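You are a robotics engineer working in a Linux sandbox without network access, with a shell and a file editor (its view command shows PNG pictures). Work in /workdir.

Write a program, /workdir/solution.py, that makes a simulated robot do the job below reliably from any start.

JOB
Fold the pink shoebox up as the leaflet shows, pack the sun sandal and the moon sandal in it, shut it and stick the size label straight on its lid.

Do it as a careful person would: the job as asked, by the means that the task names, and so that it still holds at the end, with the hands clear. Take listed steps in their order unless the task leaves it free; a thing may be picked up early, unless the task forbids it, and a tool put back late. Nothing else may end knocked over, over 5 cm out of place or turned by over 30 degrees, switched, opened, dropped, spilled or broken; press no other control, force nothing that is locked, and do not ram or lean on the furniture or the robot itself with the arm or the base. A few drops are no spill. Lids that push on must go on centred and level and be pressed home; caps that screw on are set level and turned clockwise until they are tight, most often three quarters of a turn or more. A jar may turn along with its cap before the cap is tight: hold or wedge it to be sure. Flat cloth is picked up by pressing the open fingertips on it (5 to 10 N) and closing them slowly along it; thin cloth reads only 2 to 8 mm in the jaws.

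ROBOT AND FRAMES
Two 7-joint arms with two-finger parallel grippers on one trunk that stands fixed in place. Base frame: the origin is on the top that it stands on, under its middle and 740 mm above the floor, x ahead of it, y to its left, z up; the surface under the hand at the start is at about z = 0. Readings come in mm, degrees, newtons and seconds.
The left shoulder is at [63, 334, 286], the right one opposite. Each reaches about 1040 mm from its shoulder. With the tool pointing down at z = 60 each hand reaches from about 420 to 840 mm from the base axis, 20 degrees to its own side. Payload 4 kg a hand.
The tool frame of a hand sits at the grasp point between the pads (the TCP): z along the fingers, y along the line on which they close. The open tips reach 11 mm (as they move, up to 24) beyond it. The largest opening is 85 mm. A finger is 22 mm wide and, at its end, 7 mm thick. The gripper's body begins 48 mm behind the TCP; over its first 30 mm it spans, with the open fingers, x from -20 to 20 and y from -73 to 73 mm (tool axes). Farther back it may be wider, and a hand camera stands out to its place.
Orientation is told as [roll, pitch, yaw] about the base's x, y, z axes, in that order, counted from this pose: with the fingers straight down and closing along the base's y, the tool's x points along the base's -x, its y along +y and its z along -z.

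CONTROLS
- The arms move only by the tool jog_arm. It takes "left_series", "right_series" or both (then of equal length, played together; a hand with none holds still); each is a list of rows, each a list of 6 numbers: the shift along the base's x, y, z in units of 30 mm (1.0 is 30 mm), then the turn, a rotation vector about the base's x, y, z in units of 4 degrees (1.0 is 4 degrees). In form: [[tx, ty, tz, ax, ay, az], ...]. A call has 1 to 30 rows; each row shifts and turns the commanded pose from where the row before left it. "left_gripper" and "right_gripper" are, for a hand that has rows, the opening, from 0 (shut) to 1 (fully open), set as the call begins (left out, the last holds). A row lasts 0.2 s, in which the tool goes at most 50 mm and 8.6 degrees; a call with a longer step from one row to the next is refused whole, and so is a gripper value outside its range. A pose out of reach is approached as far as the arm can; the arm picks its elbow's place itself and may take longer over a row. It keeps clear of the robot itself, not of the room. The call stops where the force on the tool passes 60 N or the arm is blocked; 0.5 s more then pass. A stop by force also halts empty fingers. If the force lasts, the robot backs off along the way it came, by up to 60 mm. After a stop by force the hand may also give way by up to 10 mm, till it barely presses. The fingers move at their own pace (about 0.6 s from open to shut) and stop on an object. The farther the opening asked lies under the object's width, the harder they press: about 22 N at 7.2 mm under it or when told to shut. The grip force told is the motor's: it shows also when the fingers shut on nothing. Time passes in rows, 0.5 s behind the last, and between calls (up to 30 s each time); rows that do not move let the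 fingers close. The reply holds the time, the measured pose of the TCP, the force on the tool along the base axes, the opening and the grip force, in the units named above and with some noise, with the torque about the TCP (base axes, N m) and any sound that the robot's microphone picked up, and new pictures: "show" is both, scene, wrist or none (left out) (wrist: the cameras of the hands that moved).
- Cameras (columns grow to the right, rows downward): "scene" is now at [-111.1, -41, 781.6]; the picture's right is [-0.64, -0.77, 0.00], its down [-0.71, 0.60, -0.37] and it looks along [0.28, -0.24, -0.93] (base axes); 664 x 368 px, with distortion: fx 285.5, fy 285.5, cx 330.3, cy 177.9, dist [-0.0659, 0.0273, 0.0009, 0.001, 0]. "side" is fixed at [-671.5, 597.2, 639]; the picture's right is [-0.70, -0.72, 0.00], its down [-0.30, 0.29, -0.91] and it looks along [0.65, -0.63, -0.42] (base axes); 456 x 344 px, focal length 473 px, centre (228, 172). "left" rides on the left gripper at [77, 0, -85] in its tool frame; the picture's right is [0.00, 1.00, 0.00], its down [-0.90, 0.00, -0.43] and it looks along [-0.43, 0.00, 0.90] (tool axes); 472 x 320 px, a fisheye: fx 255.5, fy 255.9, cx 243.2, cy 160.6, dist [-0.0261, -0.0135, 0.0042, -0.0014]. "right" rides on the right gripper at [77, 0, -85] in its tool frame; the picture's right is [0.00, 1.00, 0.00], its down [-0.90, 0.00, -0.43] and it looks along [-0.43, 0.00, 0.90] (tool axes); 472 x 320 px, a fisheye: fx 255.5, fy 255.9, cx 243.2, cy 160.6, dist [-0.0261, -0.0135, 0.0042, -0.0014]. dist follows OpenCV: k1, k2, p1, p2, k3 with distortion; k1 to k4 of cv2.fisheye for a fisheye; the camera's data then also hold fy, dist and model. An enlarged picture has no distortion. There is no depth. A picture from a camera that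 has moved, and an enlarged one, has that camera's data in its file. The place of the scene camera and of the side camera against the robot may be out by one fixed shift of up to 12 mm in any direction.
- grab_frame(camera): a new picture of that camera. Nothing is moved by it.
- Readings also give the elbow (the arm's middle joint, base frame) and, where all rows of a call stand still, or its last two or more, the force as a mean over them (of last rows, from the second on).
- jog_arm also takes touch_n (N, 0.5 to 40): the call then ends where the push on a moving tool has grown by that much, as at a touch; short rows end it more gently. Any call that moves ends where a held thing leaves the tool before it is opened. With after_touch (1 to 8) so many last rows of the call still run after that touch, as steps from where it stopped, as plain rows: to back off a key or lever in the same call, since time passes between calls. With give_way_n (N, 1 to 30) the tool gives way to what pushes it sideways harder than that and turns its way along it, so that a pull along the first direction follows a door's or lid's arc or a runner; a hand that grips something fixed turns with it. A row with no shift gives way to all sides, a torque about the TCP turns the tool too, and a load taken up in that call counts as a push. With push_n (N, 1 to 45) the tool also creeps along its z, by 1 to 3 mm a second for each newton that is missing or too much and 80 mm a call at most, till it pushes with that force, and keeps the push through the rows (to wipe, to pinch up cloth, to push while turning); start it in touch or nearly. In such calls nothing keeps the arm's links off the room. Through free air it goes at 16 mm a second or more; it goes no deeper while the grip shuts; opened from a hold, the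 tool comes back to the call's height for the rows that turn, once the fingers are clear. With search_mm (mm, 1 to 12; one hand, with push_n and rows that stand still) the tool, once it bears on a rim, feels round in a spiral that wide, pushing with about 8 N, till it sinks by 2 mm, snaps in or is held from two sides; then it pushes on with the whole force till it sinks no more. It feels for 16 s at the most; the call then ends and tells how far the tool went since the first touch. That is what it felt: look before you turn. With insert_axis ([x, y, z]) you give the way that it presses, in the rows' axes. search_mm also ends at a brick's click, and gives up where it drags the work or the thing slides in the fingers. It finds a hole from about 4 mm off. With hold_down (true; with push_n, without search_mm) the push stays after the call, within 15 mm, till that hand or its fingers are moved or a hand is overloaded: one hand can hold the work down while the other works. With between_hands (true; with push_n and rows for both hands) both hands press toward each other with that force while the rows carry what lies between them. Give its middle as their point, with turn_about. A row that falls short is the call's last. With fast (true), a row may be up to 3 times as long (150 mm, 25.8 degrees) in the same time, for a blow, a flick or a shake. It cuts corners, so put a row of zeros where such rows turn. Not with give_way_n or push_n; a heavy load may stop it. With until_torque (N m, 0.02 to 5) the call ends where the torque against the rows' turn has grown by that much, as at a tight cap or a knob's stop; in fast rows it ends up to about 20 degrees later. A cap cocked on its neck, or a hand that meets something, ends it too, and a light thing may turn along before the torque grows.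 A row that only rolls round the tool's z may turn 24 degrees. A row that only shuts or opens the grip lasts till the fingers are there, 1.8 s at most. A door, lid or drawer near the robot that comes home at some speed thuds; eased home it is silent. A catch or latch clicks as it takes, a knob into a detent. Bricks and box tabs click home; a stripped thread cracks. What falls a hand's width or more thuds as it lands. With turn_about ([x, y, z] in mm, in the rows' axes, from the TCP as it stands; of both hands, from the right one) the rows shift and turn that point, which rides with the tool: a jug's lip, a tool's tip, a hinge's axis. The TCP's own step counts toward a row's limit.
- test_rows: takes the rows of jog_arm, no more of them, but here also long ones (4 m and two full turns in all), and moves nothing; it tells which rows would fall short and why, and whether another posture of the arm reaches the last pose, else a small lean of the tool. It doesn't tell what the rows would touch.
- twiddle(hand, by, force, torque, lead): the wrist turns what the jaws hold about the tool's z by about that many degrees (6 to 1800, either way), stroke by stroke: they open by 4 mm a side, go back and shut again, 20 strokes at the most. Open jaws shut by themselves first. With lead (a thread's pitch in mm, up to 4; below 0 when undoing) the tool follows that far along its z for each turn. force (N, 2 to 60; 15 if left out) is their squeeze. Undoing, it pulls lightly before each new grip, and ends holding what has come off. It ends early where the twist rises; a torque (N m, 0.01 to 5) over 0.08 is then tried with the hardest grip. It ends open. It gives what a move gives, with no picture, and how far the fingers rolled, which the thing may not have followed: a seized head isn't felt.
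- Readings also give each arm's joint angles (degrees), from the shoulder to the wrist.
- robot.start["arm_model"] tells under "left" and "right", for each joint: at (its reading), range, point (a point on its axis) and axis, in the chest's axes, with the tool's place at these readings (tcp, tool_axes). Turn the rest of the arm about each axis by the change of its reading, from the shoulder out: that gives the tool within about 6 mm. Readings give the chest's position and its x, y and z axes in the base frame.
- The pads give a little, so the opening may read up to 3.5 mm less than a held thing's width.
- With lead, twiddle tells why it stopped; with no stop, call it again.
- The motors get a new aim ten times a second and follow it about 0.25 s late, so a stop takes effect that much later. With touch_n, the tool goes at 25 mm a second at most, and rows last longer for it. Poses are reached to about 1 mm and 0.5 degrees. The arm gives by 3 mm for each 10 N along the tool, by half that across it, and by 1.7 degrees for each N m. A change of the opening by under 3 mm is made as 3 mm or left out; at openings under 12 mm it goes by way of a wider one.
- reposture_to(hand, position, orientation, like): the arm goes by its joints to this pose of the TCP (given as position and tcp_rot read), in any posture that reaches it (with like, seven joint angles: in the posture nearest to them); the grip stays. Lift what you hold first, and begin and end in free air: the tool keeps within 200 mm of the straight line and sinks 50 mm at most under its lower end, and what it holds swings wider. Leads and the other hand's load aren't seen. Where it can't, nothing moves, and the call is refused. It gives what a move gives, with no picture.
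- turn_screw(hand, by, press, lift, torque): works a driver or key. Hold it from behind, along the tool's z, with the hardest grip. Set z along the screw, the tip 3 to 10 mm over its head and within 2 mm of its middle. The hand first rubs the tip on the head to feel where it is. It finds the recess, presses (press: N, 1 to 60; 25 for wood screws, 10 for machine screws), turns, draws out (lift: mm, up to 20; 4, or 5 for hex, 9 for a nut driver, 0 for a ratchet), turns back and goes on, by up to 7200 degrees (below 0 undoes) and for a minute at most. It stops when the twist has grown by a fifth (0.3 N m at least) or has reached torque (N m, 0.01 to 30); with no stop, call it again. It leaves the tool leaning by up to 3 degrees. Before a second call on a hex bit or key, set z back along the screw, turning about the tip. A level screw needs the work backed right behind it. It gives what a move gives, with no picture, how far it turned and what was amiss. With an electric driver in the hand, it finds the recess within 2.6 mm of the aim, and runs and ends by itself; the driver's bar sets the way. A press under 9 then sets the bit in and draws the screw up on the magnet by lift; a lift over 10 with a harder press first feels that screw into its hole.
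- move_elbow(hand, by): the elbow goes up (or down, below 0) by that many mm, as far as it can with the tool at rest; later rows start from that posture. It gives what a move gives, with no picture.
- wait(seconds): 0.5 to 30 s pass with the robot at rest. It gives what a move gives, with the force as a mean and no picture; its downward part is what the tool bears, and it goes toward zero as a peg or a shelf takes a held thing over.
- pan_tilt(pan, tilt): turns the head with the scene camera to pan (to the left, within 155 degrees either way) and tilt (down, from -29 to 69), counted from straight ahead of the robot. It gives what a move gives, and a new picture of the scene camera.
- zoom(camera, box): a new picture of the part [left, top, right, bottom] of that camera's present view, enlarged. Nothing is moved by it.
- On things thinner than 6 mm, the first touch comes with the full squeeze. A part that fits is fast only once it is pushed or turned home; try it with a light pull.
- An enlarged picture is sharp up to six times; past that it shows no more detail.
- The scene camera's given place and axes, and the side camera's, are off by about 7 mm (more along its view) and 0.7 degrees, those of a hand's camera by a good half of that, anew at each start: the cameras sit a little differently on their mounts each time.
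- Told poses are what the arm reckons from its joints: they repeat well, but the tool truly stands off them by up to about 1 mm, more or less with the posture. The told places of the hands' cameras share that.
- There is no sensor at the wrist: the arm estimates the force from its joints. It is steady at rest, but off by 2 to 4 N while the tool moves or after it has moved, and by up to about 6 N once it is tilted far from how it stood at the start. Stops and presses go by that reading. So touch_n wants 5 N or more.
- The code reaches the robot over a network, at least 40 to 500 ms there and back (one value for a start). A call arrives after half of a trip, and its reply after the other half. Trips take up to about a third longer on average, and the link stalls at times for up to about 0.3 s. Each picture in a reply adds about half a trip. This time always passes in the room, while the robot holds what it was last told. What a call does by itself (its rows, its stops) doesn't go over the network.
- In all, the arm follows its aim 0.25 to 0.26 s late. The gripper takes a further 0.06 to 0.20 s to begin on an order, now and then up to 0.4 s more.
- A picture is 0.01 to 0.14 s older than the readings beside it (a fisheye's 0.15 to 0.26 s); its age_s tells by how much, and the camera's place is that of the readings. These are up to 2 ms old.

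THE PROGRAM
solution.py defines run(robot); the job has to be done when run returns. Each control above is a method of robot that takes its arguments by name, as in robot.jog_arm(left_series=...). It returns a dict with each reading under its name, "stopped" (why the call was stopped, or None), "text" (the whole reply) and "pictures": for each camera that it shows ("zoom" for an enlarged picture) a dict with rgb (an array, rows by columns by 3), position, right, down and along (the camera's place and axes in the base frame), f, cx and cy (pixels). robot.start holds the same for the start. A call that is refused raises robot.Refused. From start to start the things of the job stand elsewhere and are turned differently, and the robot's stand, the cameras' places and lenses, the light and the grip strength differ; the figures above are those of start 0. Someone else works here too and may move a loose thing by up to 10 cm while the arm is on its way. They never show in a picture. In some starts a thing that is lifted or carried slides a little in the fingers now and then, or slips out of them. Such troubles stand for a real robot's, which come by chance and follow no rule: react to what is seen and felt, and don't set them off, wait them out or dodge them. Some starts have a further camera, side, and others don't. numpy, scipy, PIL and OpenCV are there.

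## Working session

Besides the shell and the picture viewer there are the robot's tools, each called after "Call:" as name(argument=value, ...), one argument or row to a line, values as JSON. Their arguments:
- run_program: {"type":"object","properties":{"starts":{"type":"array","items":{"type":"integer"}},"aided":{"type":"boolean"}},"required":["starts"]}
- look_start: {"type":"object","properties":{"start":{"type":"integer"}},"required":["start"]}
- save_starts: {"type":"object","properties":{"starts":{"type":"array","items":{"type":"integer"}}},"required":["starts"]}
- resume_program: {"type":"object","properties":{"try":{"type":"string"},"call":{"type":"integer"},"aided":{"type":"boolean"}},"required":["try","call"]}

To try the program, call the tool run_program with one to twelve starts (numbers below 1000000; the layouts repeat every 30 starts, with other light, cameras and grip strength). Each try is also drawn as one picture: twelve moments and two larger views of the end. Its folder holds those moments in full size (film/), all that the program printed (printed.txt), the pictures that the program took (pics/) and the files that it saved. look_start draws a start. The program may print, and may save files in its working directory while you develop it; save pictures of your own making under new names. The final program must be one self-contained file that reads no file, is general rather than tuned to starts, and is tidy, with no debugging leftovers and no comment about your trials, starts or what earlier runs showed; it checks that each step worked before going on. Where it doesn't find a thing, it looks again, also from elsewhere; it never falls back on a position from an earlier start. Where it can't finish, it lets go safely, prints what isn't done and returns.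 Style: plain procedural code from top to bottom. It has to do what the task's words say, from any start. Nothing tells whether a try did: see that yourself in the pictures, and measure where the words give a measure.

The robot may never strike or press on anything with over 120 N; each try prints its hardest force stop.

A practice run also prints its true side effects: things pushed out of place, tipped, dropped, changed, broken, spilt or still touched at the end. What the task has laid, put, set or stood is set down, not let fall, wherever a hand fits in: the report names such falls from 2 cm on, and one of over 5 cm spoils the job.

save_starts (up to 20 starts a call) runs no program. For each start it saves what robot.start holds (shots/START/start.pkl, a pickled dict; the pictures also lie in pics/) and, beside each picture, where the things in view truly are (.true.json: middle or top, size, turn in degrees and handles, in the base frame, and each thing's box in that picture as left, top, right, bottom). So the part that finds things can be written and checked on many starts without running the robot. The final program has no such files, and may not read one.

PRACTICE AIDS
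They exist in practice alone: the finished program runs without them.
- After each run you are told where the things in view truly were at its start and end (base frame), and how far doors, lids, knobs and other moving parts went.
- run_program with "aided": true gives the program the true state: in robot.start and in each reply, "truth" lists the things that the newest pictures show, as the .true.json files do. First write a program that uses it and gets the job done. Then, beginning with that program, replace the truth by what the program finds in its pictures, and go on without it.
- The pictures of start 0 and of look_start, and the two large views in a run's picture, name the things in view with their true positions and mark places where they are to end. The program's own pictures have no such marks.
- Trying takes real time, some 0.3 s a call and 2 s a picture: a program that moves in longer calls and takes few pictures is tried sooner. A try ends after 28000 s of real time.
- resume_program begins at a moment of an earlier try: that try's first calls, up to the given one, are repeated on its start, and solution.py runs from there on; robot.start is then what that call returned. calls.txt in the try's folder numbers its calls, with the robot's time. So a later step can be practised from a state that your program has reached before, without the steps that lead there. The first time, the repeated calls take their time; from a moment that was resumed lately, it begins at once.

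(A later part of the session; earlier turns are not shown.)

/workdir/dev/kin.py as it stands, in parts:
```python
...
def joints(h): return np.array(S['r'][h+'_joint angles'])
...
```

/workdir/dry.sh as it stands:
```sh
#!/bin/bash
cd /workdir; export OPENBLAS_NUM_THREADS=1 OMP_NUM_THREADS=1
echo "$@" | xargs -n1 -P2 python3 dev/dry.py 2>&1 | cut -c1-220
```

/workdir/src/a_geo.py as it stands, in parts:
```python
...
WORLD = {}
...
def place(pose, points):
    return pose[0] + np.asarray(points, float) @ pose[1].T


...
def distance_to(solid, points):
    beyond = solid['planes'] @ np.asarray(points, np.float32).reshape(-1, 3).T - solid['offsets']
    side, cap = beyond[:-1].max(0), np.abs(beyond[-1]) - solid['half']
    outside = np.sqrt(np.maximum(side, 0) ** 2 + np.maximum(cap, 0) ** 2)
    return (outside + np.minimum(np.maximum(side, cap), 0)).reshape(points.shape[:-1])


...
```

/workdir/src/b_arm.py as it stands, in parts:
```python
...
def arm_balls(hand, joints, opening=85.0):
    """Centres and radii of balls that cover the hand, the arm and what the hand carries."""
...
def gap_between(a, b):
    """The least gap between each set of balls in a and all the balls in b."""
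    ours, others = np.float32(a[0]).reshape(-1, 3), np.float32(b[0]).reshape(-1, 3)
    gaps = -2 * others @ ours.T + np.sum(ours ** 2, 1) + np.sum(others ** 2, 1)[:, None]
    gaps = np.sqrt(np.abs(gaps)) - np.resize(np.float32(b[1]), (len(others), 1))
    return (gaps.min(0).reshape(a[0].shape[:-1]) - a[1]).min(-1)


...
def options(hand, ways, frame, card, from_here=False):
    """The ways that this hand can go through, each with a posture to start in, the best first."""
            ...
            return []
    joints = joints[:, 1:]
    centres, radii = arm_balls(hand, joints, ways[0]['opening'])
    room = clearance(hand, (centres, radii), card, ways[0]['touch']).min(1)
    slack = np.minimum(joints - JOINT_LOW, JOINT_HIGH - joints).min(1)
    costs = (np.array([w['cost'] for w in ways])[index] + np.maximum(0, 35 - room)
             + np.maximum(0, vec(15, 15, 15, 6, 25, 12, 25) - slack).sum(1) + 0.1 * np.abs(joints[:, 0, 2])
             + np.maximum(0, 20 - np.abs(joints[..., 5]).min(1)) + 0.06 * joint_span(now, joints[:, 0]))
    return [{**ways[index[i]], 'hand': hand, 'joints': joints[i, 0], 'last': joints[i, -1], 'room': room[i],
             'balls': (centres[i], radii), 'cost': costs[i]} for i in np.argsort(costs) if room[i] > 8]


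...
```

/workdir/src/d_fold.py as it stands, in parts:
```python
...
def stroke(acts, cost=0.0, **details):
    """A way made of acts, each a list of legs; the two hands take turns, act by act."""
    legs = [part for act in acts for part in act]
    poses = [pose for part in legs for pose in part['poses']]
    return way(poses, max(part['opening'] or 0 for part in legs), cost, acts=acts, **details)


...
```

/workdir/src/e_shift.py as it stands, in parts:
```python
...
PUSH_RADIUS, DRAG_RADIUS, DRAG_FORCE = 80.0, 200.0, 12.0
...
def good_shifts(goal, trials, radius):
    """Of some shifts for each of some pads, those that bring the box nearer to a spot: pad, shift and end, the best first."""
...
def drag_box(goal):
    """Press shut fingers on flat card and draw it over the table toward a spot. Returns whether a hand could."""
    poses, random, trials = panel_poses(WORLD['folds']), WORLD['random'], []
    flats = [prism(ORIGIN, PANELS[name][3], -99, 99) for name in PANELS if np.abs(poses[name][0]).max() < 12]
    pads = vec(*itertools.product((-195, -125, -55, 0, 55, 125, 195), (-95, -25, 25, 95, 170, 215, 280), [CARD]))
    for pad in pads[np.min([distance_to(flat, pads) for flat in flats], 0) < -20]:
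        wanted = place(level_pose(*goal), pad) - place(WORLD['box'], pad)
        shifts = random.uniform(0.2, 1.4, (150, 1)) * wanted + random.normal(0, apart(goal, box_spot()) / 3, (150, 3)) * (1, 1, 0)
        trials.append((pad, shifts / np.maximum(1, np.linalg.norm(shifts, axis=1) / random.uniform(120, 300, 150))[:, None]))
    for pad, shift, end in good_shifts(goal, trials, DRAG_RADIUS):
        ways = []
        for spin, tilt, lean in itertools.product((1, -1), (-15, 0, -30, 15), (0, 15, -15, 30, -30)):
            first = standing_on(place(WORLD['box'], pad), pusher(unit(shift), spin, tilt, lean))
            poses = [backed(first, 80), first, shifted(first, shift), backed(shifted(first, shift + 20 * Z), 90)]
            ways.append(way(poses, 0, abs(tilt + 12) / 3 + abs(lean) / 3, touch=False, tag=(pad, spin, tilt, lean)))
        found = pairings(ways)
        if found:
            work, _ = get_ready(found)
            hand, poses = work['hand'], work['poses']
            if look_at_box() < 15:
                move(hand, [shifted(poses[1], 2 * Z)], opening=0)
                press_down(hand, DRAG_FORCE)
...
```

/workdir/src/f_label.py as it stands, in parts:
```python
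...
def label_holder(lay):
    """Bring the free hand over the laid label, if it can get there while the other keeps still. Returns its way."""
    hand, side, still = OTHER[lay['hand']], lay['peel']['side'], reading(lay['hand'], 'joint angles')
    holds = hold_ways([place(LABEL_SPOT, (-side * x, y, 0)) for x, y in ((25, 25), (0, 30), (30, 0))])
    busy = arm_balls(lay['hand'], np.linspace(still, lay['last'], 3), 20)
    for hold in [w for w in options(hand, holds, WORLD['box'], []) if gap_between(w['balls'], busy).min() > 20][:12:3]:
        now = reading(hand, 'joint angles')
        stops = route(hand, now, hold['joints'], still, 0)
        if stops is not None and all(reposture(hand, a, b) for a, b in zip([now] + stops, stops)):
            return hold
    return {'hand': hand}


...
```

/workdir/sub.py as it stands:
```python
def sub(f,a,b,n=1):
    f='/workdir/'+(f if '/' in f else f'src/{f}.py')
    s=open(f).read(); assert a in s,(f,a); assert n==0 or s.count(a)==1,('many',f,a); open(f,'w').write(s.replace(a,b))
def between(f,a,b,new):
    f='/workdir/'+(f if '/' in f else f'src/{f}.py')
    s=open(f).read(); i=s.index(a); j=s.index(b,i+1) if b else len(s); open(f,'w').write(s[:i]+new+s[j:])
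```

```bash
cd /workdir && cat > /tmp/e.py <<'EOF'
exec(open('sub.py').read())
sub('e_shift','''    for pad, shift, end in good_shifts(goal, trials, DRAG_RADIUS):
        ways = []
''','''    for pad, shift, end in good_shifts(goal, trials, DRAG_RADIUS):
        if distance_to(WORLD['table'], place(WORLD['box'], pad) + (0 * shift, shift)).max() > -40:
            continue
        ways = []
''')
sub('e_shift','"""Press shut fingers on flat card and draw it over the table toward a spot. Returns whether a hand could."""','"""Press shut fingers on card that lies on the table and draw it toward a spot. Returns whether a hand could."""')
sub('f_label','''    busy = arm_balls(lay['hand'], np.linspace(still, lay['last'], 3), 20)
    for hold in [w for w in options(hand, holds, WORLD['box'], []) if gap_between(w['balls'], busy).min() > 20][:12:3]:
''','''    release = options(lay['hand'], [stroke(lay['acts'][1:])], WORLD['box'], [], True)
    for hold in [w for busy in release for w in options(hand, holds, WORLD['box'], [])
                 if gap_between(w['balls'], busy['balls']).min() > 18][:12:3]:
''')
sub('b_arm'," 'last': joints[i, -1],","")
EOF
python3 /tmp/e.py; grep -n "'last'\|from_here" src/*.py dev/stub.py dev/dry.py; grep -B2 -A6 "#213" runs/080_start99/log.txt | cut -c1-160; ls pics | grep -i -E "leaf|poster"
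```

```text
src/b_arm.py:345:def options(hand, ways, frame, card, from_here=False):
src/b_arm.py:354:    seeds = [np.tile(now, (len(ways), 1))] if from_here else [
  ready 5 [('r', 47, 18, (0, 15, 0, 0)), ('l', 0, 0, None)]
   find31 sun sandal [113,93,148] ('true', '[112,92,14,148,0]') ('inbox', '[-194,-212,14]')
   STOP #213 stopped (right hand): the held thing left the tool; the commanded pose is now the measured one
      heard: thud
  ready 6 [('r', 53, 27, (0, 15, 0, 0)), ('l', 0, 0, None)]
   find32 sun sandal None ('true', '[248,69,14,134,0]') ('inbox', '[-57,-231,14]')
   guess sun sandal [240,70,130] ('true', '[248,69,14,134,0]') ('inbox', '[-57,-231,14]')
   find33 sun sandal [246,70,132] ('true', '[248,69,14,134,0]') ('inbox', '[-57,-231,14]')
  ready 6 [('r', 8, 65, (0, -15, 0, 0)), ('l', 0, 0, None)]
```

```bash
cd /workdir && ls runs | head -5; ls runs/00[1-3]*/pics | grep png | head -30; ./dry.sh 9 13
```

```text
003_start4
004_start4
005_start4
006_start19
007_start19
000_left.png
000_right.png
000_scene.png
000_side.png
001_zoom.png
002_zoom.png
003_zoom.png
004_zoom.png
005_zoom.png
006_zoom.png
007_zoom.png
008_zoom.png
9 ok F P P D D D D 28 32 38 43 23 40 F S 14 37 18 36 45 38 18 42 8 F S 20 11 20 9 24 25 H! 11 t917 cpu114
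13 ok F P P D D D 31 F S 33 63 60 F S 16 19 11 44 53 F S 34 41 45 17 55 17 19 38 F 38 7 24 17 H! 4 t979 cpu131
```

```bash
cd /workdir && cat dev/dry.py | sed -n 1,70p | cut -c1-220
```

```text
# kinematic dry run of the whole flow on a stored layout: python3 dev/dry.py [-v] starts
exec(open('dev/off.py').read())
sys.path.insert(0,'dev'); from fake import Fake
import traceback
V='-v' in sys.argv; OUT=[]
def log(*a):
    if V or '!!!' in str(a[0]): print(*a)
def peek(*a): pass
def st(h): return ''
def look_at_box(expected={},doubt=4): WORLD['folds'].update(expected); return 0
def find(name, *a): return WORLD["things"][name]
def glance(name,hand): return True
def seek(name):
    if not look_over(WORLD['things'][name][0],230): log('!!! no look over',name)
    note_thing(name,WORLD['things'][name])
def hand_picture(h): return None
_chart=chart
def chart(p,*a): return [np.zeros(GRID.shape[:2])] if p[0] is None else _chart(p,*a)
def find_sheet(p,frame): return frame
def close_up(p): return None
def look_round(): pass
def nm(t): return t[0].__name__[:-4]+''.join(str(a)[:2] for a in t[1:])
_settle=settle_box
def settle_box(task,jobs):
    WORLD['task']=nm(task); f=_settle(task,jobs); OUT.append(f'{f[0][0]:.0f}'); log(nm(task),box_spot().round(),round(f[0][0]),[(w['hand'],w.get('tag')) for w in f[0][1:]],f"t{WORLD['robot'].t:.0f} cpu{time.time()-t0:.0f
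def wrapf(name,letter):
    g=globals()[name]
    def f(*a):
        r=g(*a); OUT.append(letter+('!' if r is False else '')); log('   ',name,np.array([p for i,p in enumerate(r[0]) if i==0 or (p!=r[0][i-1]).any()]).round().astype(int).tolist() if name=='plan_spots' else WORLD['thin
    globals()[name]=f
for a in (('drag_box','D'),('push_box','U'),('lay_aside','P'),('plan_spots','F')): wrapf(*a)
_lh=label_holder
def label_holder(l):
    r=_lh(l); OUT.append('H' if 'acts' in r else 'H!'); return r
_sl=slide_box
def slide_box(p):
    r=_sl(p)
    if r or handles(): OUT.append('S' if r else 'S!'); log('    slide',r,box_spot().round())
    return r
_gr=get_ready
def get_ready(f):
    try: return _gr(f)
    except RuntimeError:
        log('   no route',len(f),[(reading(h,'joint angles').round(), round(float(clearance(h,arm_balls(h,reading(h,'joint angles'),float(reading(h,'opening'))),box_solids(),False)))) for h in HANDS],[(w['hand'],w['joint
for n in [int(a) for a in sys.argv[1:] if a.isdigit()]:
    T=room_of(n); t0=time.time(); OUT.clear()
    r=Fake(globals(),n); WORLD['label spot']=LABEL_SPOT; WORLD.update(robot=r,peel=None,things={},plan={},fuss=0); WORLD['front first']='-b' not in sys.argv; note(r.start); WORLD['aim']={h:tool_pose(h) for h in HANDS}
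    WORLD['folds'].update(dict.fromkeys(SANDALS+('nudged','labelled','rubbed'),0)); note_thing('size label',WORLD['label'])
    for k in SANDALS: note_thing(k,compose(tpose(T[k]),level_pose(0,0,90)))
    try: work(); clear_hands(); e='ok'
    except Exception as x:
        e=f"FAIL {WORLD.get('task')} {x}"
        if V or not isinstance(x,RuntimeError): traceback.print_exc(-4)
    print(n,e,' '.join(OUT),f't{r.t:.0f} cpu{time.time()-t0:.0f}',flush=True)
```

View /workdir/runs/003_start4/pics/001_zoom.png

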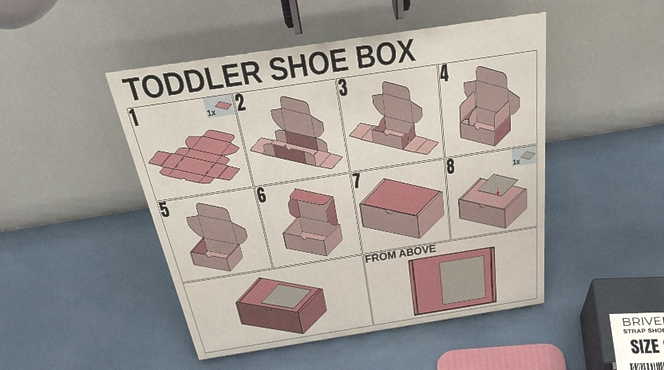

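```bash
cd /workdir && ls && cat mk.sh && wc -l src/* dev/stub.py
```

```text
data
dev
dry.sh
fit2.sh
last.sh
lg.py
lg.sh
mk.sh
mont.py
pics
runs
shots
solution.py
src
start0
sub.py
summ.py
#!/bin/bash
# ./mk.sh 'TRUST=1; UNTIL=("wing1",)'   -> dev build
cd /workdir; for f in a_geo b_arm c_see c_fit c_look d_place d_fold e_shift e_pack f_label g_main; do [ -f src/$f.py ] && { cat src/$f.py; echo; echo; }; done > solution.py; cat dev/stub.py >> solution.py; echo "$1" >> solution.py; python3 -c "import ast;ast.parse(open('solution.py').read())"
   192 src/a_geo.py
   410 src/b_arm.py
   201 src/c_fit.py
   178 src/c_look.py
   285 src/c_see.py
   411 src/d_fold.py
   246 src/d_place.py
   143 src/e_pack.py
   172 src/e_shift.py
   154 src/f_label.py
    98 src/g_main.py
   141 dev/stub.py
  2631 total
```

```bash
cd /workdir && cat src/f_label.py src/g_main.py
```

```text
# ---------------------------------------------------------------- the label

LABEL_HALF, LABEL_BEND, LID_TOP = 46.0, 15.3, 68.6
LABEL_SPOT = level_pose(18, 1, 0, LID_TOP)
LABEL_BALLS = np.array([(x, y, 0, 16) for x in (-34, 0, 34) for y in (-34, 0, 34)], float)


def bent_up(grip, angle):
    return compose(swung(-LABEL_BEND * Y, X, -angle), grip)


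def peel_ways(side, spin, slant):
    """Ways to pinch a free corner of the label, curl it off its backing and lift it, in the label's frame."""
    along = cos(slant) * Y - side * sin(slant) * X
    grip = tip_at(vec(side * (32 - 4 * sin(2 * slant)), -33 - 4 * abs(sin(2 * slant)), 0), tool_axes(along, spin * Z))
    ways = []
    for angle in (30, 20, 42, 54):
        pose = bent_up(grip, angle)
        under = shifted(pose, -Z * (3 + max(0, (31 * sin(angle) - 16) / cos(angle))))
        curled = compose(swung(side * LABEL_BEND * X, Y, -15 * side), pose)
        legs = [leg([backed(shifted(under, -30 * Y), 50), shifted(under, -30 * Y), under], 10, opening=32),
                leg([pose], 4), leg([pose], opening=0), leg([curled, shifted(curled, 12 * Z)], 3),
                leg([shifted(pose, (40 + 70 * sin(angle)) * Z)], 10)]
        ways.append(stroke([legs], abs(angle - 35) / 4 + abs(slant) / 4, grip=grip, side=side, slant=slant, tag=(side, spin, slant, angle)))
    return ways


def lay_ways(peel):
    """The edge that is far from the fingers is set on the lid first, then the label is let down about it.
    Until then it sags, most of all about the bend behind the pinched corner.
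    The lower finger gets off the glue by standing that corner up and sliding down along it."""
    sideways = peel['slant'] > 50
    quarter = level_pose(0, 0, 90 * peel['side'] * sideways)
    spot, grip = compose(LABEL_SPOT, quarter), compose(inverse(quarter), peel['grip'])
    ways, side = [], -peel['side'] if sideways else peel['side']
    for angle, droop in ((35, 15), (50, 11), (62, 7)):
        def at(slope, roll=0.0):
            held = compose(swung(side * LABEL_BEND * X, Y, side * roll), bent_up(grip, angle - slope))
            return compose(spot, compose(swung(LABEL_HALF * Y, X, -slope), held))

        sag, roll = (droop / 2, droop) if sideways else (droop, droop / 2)
        poses = [at(angle + sag, roll)] + [at(a) for a in np.linspace(angle, 0, 6)]
        steep = [compose(spot, bent_up(grip, a)) for a in np.linspace(angle, 66, 4)[1:]]
        down, away = spot[1] @ (0, cos(66), -sin(66)), shifted(steep[-1], spot[1] @ (0, -32, 24))
        acts = [[leg([shifted(poses[0], 45 * Z), shifted(poses[0], 8 * Z)], 8), leg(poses, 4)],
                [leg(steep, 4), leg(steep[-1:], opening=8), leg([shifted(steep[-1], 8 * down)], 1.5, rest=0.5),
                 leg([shifted(steep[-1], 4 * down)], 5, opening=26), leg([away], 4), leg([backed(away, 50)], 10)]]
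        sheet = shifted(compose(spot, swung(LABEL_HALF * Y, X, -angle - sag)), 45 * Z)
        ways.append(stroke(acts, peel['cost'] + (angle - 35) / 3, hands=(peel['hand'],), peel=peel,
                           sheet=compose(sheet, inverse(quarter)), tag=(peel['tag'], angle)))
    return ways


def peels_past(card):
    """The best options for peeling the label off, each with another hand or pinch."""
    peels = [peel for hand, *pinch in itertools.product(HANDS, (1, -1), (1, -1), (0, 20, -20, 45, 60, 75))
             for peel in without(['size label'], options, hand, peel_ways(*pinch), WORLD['things']['size label'], card)[:1]]
    return sorted(peels, key=lambda peel: peel['cost'])[:14]


def label_job():
    peels = [WORLD['peel']] if WORLD['peel'] else peels_past(box_solids())
    ways = [w for peel in peels or peels_past([]) for w in lay_ways(peel)]
    return {**job_of(ways, None, {'labelled': 1}, PANELS), 'do': lay_label if WORLD['peel'] else peel_label, 'barred': not peels}


def peel_label(task, found):
    """Measure the label from above, see from the hand that it is still there, and peel it off."""
    planned = WORLD['things']['size label']
    for _ in range(2):
        seek('size label')
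        start = WORLD['things']['size label']
        if strayed(planned, start, LABEL) > 15:
            return
        peels = [{**lay['peel'], 'hands': lay['hands']} for _, lay, _ in found[:6]]
        peel, _ = get_ready([pairing for w in peels for pairing in without(['size label'], pairings, [w], None, start)[:2]])
        hand = peel['hand']
        seen = find('size label', [hand_picture(hand)], patch(start[0] * (1, 1, 0), 170, 2))
        if seen and np.linalg.norm(seen[0] - start[0]) < 14:
            break
    if not run_legs(hand, peel['acts'][0], start):
        draw_back(hand)
    WORLD['load'][hand] = np.c_[place(inverse(peel['grip']), LABEL_BALLS[:, :3]), LABEL_BALLS[:, 3]]
    WORLD['peel'] = peel


def label_holder(lay):
    """Bring the free hand over the laid label, if it can get there while the other keeps still. Returns its way."""
    hand, side, still = OTHER[lay['hand']], lay['peel']['side'], reading(lay['hand'], 'joint angles')
    holds = hold_ways([place(LABEL_SPOT, (-side * x, y, 0)) for x, y in ((25, 25), (0, 30), (30, 0))])
    release = options(lay['hand'], [stroke(lay['acts'][1:])], WORLD['box'], [], True)
    for hold in [w for busy in release for w in options(hand, holds, WORLD['box'], [])
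                 if gap_between(w['balls'], busy['balls']).min() > 18][:12:3]:
        now = reading(hand, 'joint angles')
        stops = route(hand, now, hold['joints'], still, 0)
        if stops is not None and all(reposture(hand, a, b) for a, b in zip([now] + stops, stops)):
            return hold
    return {'hand': hand}


def lay_label(task, found):
    """Hold the label over the lid, see with the other hand how it sits in the fingers, and lay it on."""
    watches = look_ways(place(LABEL_SPOT, (0, 20, 80)), 230)
    for watch in watches:
        watch['cost'] += 40 * watch['poses'][0][1][1] @ GAZE
    lay = line_up(lay_ways(WORLD['peel']), watches)
    hand, sheet = lay['hand'], compose(WORLD['box'], lay['sheet'])
    seen = find_sheet(hand_picture(OTHER[hand]), sheet) or find_sheet(close_up(place(sheet, at_height(2 * LABEL, 0))), sheet)
    feeder = WORLD['things']['size label']
    left_behind = not seen and find_label(look_over(feeder[0], 230) or [close_up(place(feeder, at_height(3 * LABEL, 0)))],
                                          patch(feeder[0] * (1, 1, 0), 170, 2))
    if not left_behind:
        slip = compose(inverse(seen), sheet) if seen and strayed(seen, sheet, LABEL) > 20 else ORIGIN
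        ways = lay_ways({**WORLD['peel'], 'grip': compose(slip, WORLD['peel']['grip'])})
        lay = get_ready(pairings(ways, None, WORLD['box'], []))[0]
    WORLD['load'][hand], WORLD['peel'] = NOTHING, None
    if left_behind:
        set_opening(hand, 32)
        note_thing('size label', left_behind)
        return
    run_legs(hand, lay['acts'][0], WORLD['box'])
    play({**lay, 'acts': lay['acts'][1:]}, label_holder(lay))
    WORLD['folds']['labelled'] = 1
    look_at_box({'lid': 90, 'tuck': 90}, 10)


def label_on_lid():
    """Whether the label is seen on the lid; its place there is noted."""
    spot = compose(WORLD['box'], LABEL_SPOT)
    pictures = look_over(spot[0], 230) + [close_up(place(spot, at_height(2 * LABEL, 0)))]
    label = next(filter(None, (find_sheet(picture, spot) for picture in pictures)), None)
    if label:
        WORLD['label spot'] = compose(inverse(WORLD['box']), label)
    return bool(label)


def rub_job():
    """Dab the label down all over, from the edge that was laid first to the corner that was held."""
    ways = []
    for spin, tilt in itertools.product(range(0, 360, 45), (0, 15, -15, 30, -30)):
        dabs = [standing_on(place(WORLD['label spot'], (x, y, 0)), turn(Z, spin) @ turn(Y, tilt) @ DOWN)
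                for y in (30, 0, -28) for x in (-30, 0, 30)]
        legs = [leg([backed(dabs[0], 80), shifted(dabs[0], 12 * Z)], opening=0)]
        legs += [leg([shifted(dab, vec(0, 8, 14)), dab], 12, then=partial(press_once, force=8)) for dab in dabs]
        ways.append(stroke([legs + [leg([backed(dabs[-1], 80)])]], abs(tilt) / 2, tag=(spin, tilt)))
    return {**job_of(ways, None, {'rubbed': 1}, LID), 'do': rub}


def rub(task, found):
    seen = label_on_lid()
    perform(task, found)
    if not (seen or label_on_lid()):
        WORLD['folds'].update(labelled=0, rubbed=0)
        raise RuntimeError('the label is not on the lid')
# ---------------------------------------------------------------- the job

def tasks_left():
    """What has still to be done by how far the box has come, in order. A task is a job's maker and its arguments."""
    folds = WORLD['folds']
    ears_in = {wall: max(folds[wall + ' ear', side] for side in (1, -1)) > 30 for wall in ('front', 'back')}
    if folds['front'] < 84 and not ears_in['front']:
        yield front_wall_job,
    if folds['back'] < 52 and not ears_in['back']:
        yield tuck_lift_job if folds['tuck'] < 58 and folds['back'] < 10 else back_wall_job,
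    for side, wall in itertools.product((1, -1), ('front', 'back')):
        if folds['outer', side] < 25 and folds[wall + ' ear', side] < 62:
            yield ear_job, wall, side
    for side in (1, -1):
        if folds['outer', side] < 80:
            yield side_crease_job if folds['outer', side] < 25 else side_roll_job, side
    if not folds['sun sandal']:
        yield pack_job, 'sun sandal'
    if not folds['moon sandal']:
        yield (pack_job, 'moon sandal') if folds['nudged'] else (nudge_job,)
    for side in (1, -1):
        if folds['wing', side] < 80 and folds['lid'] < 0:
            yield wing_job, side
    if folds['lid'] < 86:
        yield raise_lid_job if folds['lid'] < 0 else tuck_in_job if folds['lid'] < 58 else press_lid_job,
    if not folds['rubbed']:
        yield rub_job if folds['labelled'] else label_job,


def next_task():
    return next(tasks_left(), None)


def coming_jobs():
    """The jobs that are left, each as it will be if those before it go well."""
    folds, jobs = dict(WORLD['folds']), []
    while next_task():
        job = job_for(next_task())
        jobs.append({**job, 'ways': roomy(job['ways'], job['card']), 'holds': roomy(job['holds'] or [], job['swept'])})
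        WORLD['folds'].update(job['after'])
    WORLD['folds'] = folds
    return jobs[:1] + [job for job in jobs[1:] if job['ways']]


def work():
    """Do one task after another; what is next follows each time from how the box is seen to be."""
    tries, troubles = {}, 0
    while task := next_task():
        tries[task] = tries.get(task, 0) + 1
        if tries[task] > 8:
            raise RuntimeError('a step does not come off, however often it is tried')
        try:
            WORLD['leeway'] = min(5 + 2 * troubles, 10)
            if troubles:
                look_round()
            jobs = coming_jobs()
            jobs[0]['do'](jobs[0]['task'], jobs[0]['ways'] and settle_box(jobs[0]['task'], jobs))
            troubles = 0
        except (RuntimeError, WORLD['robot'].Refused) as trouble:
            print(f'Trying again: {trouble}.')
            WORLD['aim'], troubles = {hand: tool_pose(hand) for hand in HANDS}, troubles + 1


def clear_hands():
    """Set down what is still held and take both hands well away from the work."""
    for hand in HANDS:
        WORLD['aim'][hand] = pose = tool_pose(hand)
        if len(WORLD['load'][hand]):
            move(hand, [(pose[0] * (1, 1, 0), pose[1])], 5, touch_n=8)
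            WORLD['load'][hand] = NOTHING
            set_opening(hand, 60)
            move(hand, [pose], 15)
    for pair in itertools.product(*(rests(hand)[1:4] for hand in HANDS)):
        legs = itinerary({rest['hand']: rest['joints'] for rest in pair})
        if legs is not None and all(reposture(*part) for part in legs):
            return


def begin(robot):
    WORLD.update(robot=robot, load=dict.fromkeys(HANDS, NOTHING), solids={}, things={}, plan={}, tints={}, poster=[],
                 folds=dict.fromkeys([*PANELS, *SANDALS, 'nudged', 'labelled', 'rubbed'], 0.0), clicks=0, fuss=0,
                 peel=None, leeway=5,
                 mounts={camera: np.zeros(6) for camera in ('scene',) + HANDS}, random=np.random.default_rng(0))
    WORLD['label spot'] = LABEL_SPOT
    note(robot.start)
    WORLD['aim'] = {hand: tool_pose(hand) for hand in HANDS}


def run(robot):
    begin(robot)
    try:
        survey()
        work()
    except (RuntimeError, robot.Refused) as trouble:
        steps = (' '.join([maker.__name__[:-4].replace('_', ' '), *map(str, details)]) for maker, *details in tasks_left())
        print(f'Stopped: {trouble}. Not done: {", ".join(steps)}.')
    if 'table' in WORLD:
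        clear_hands()
```

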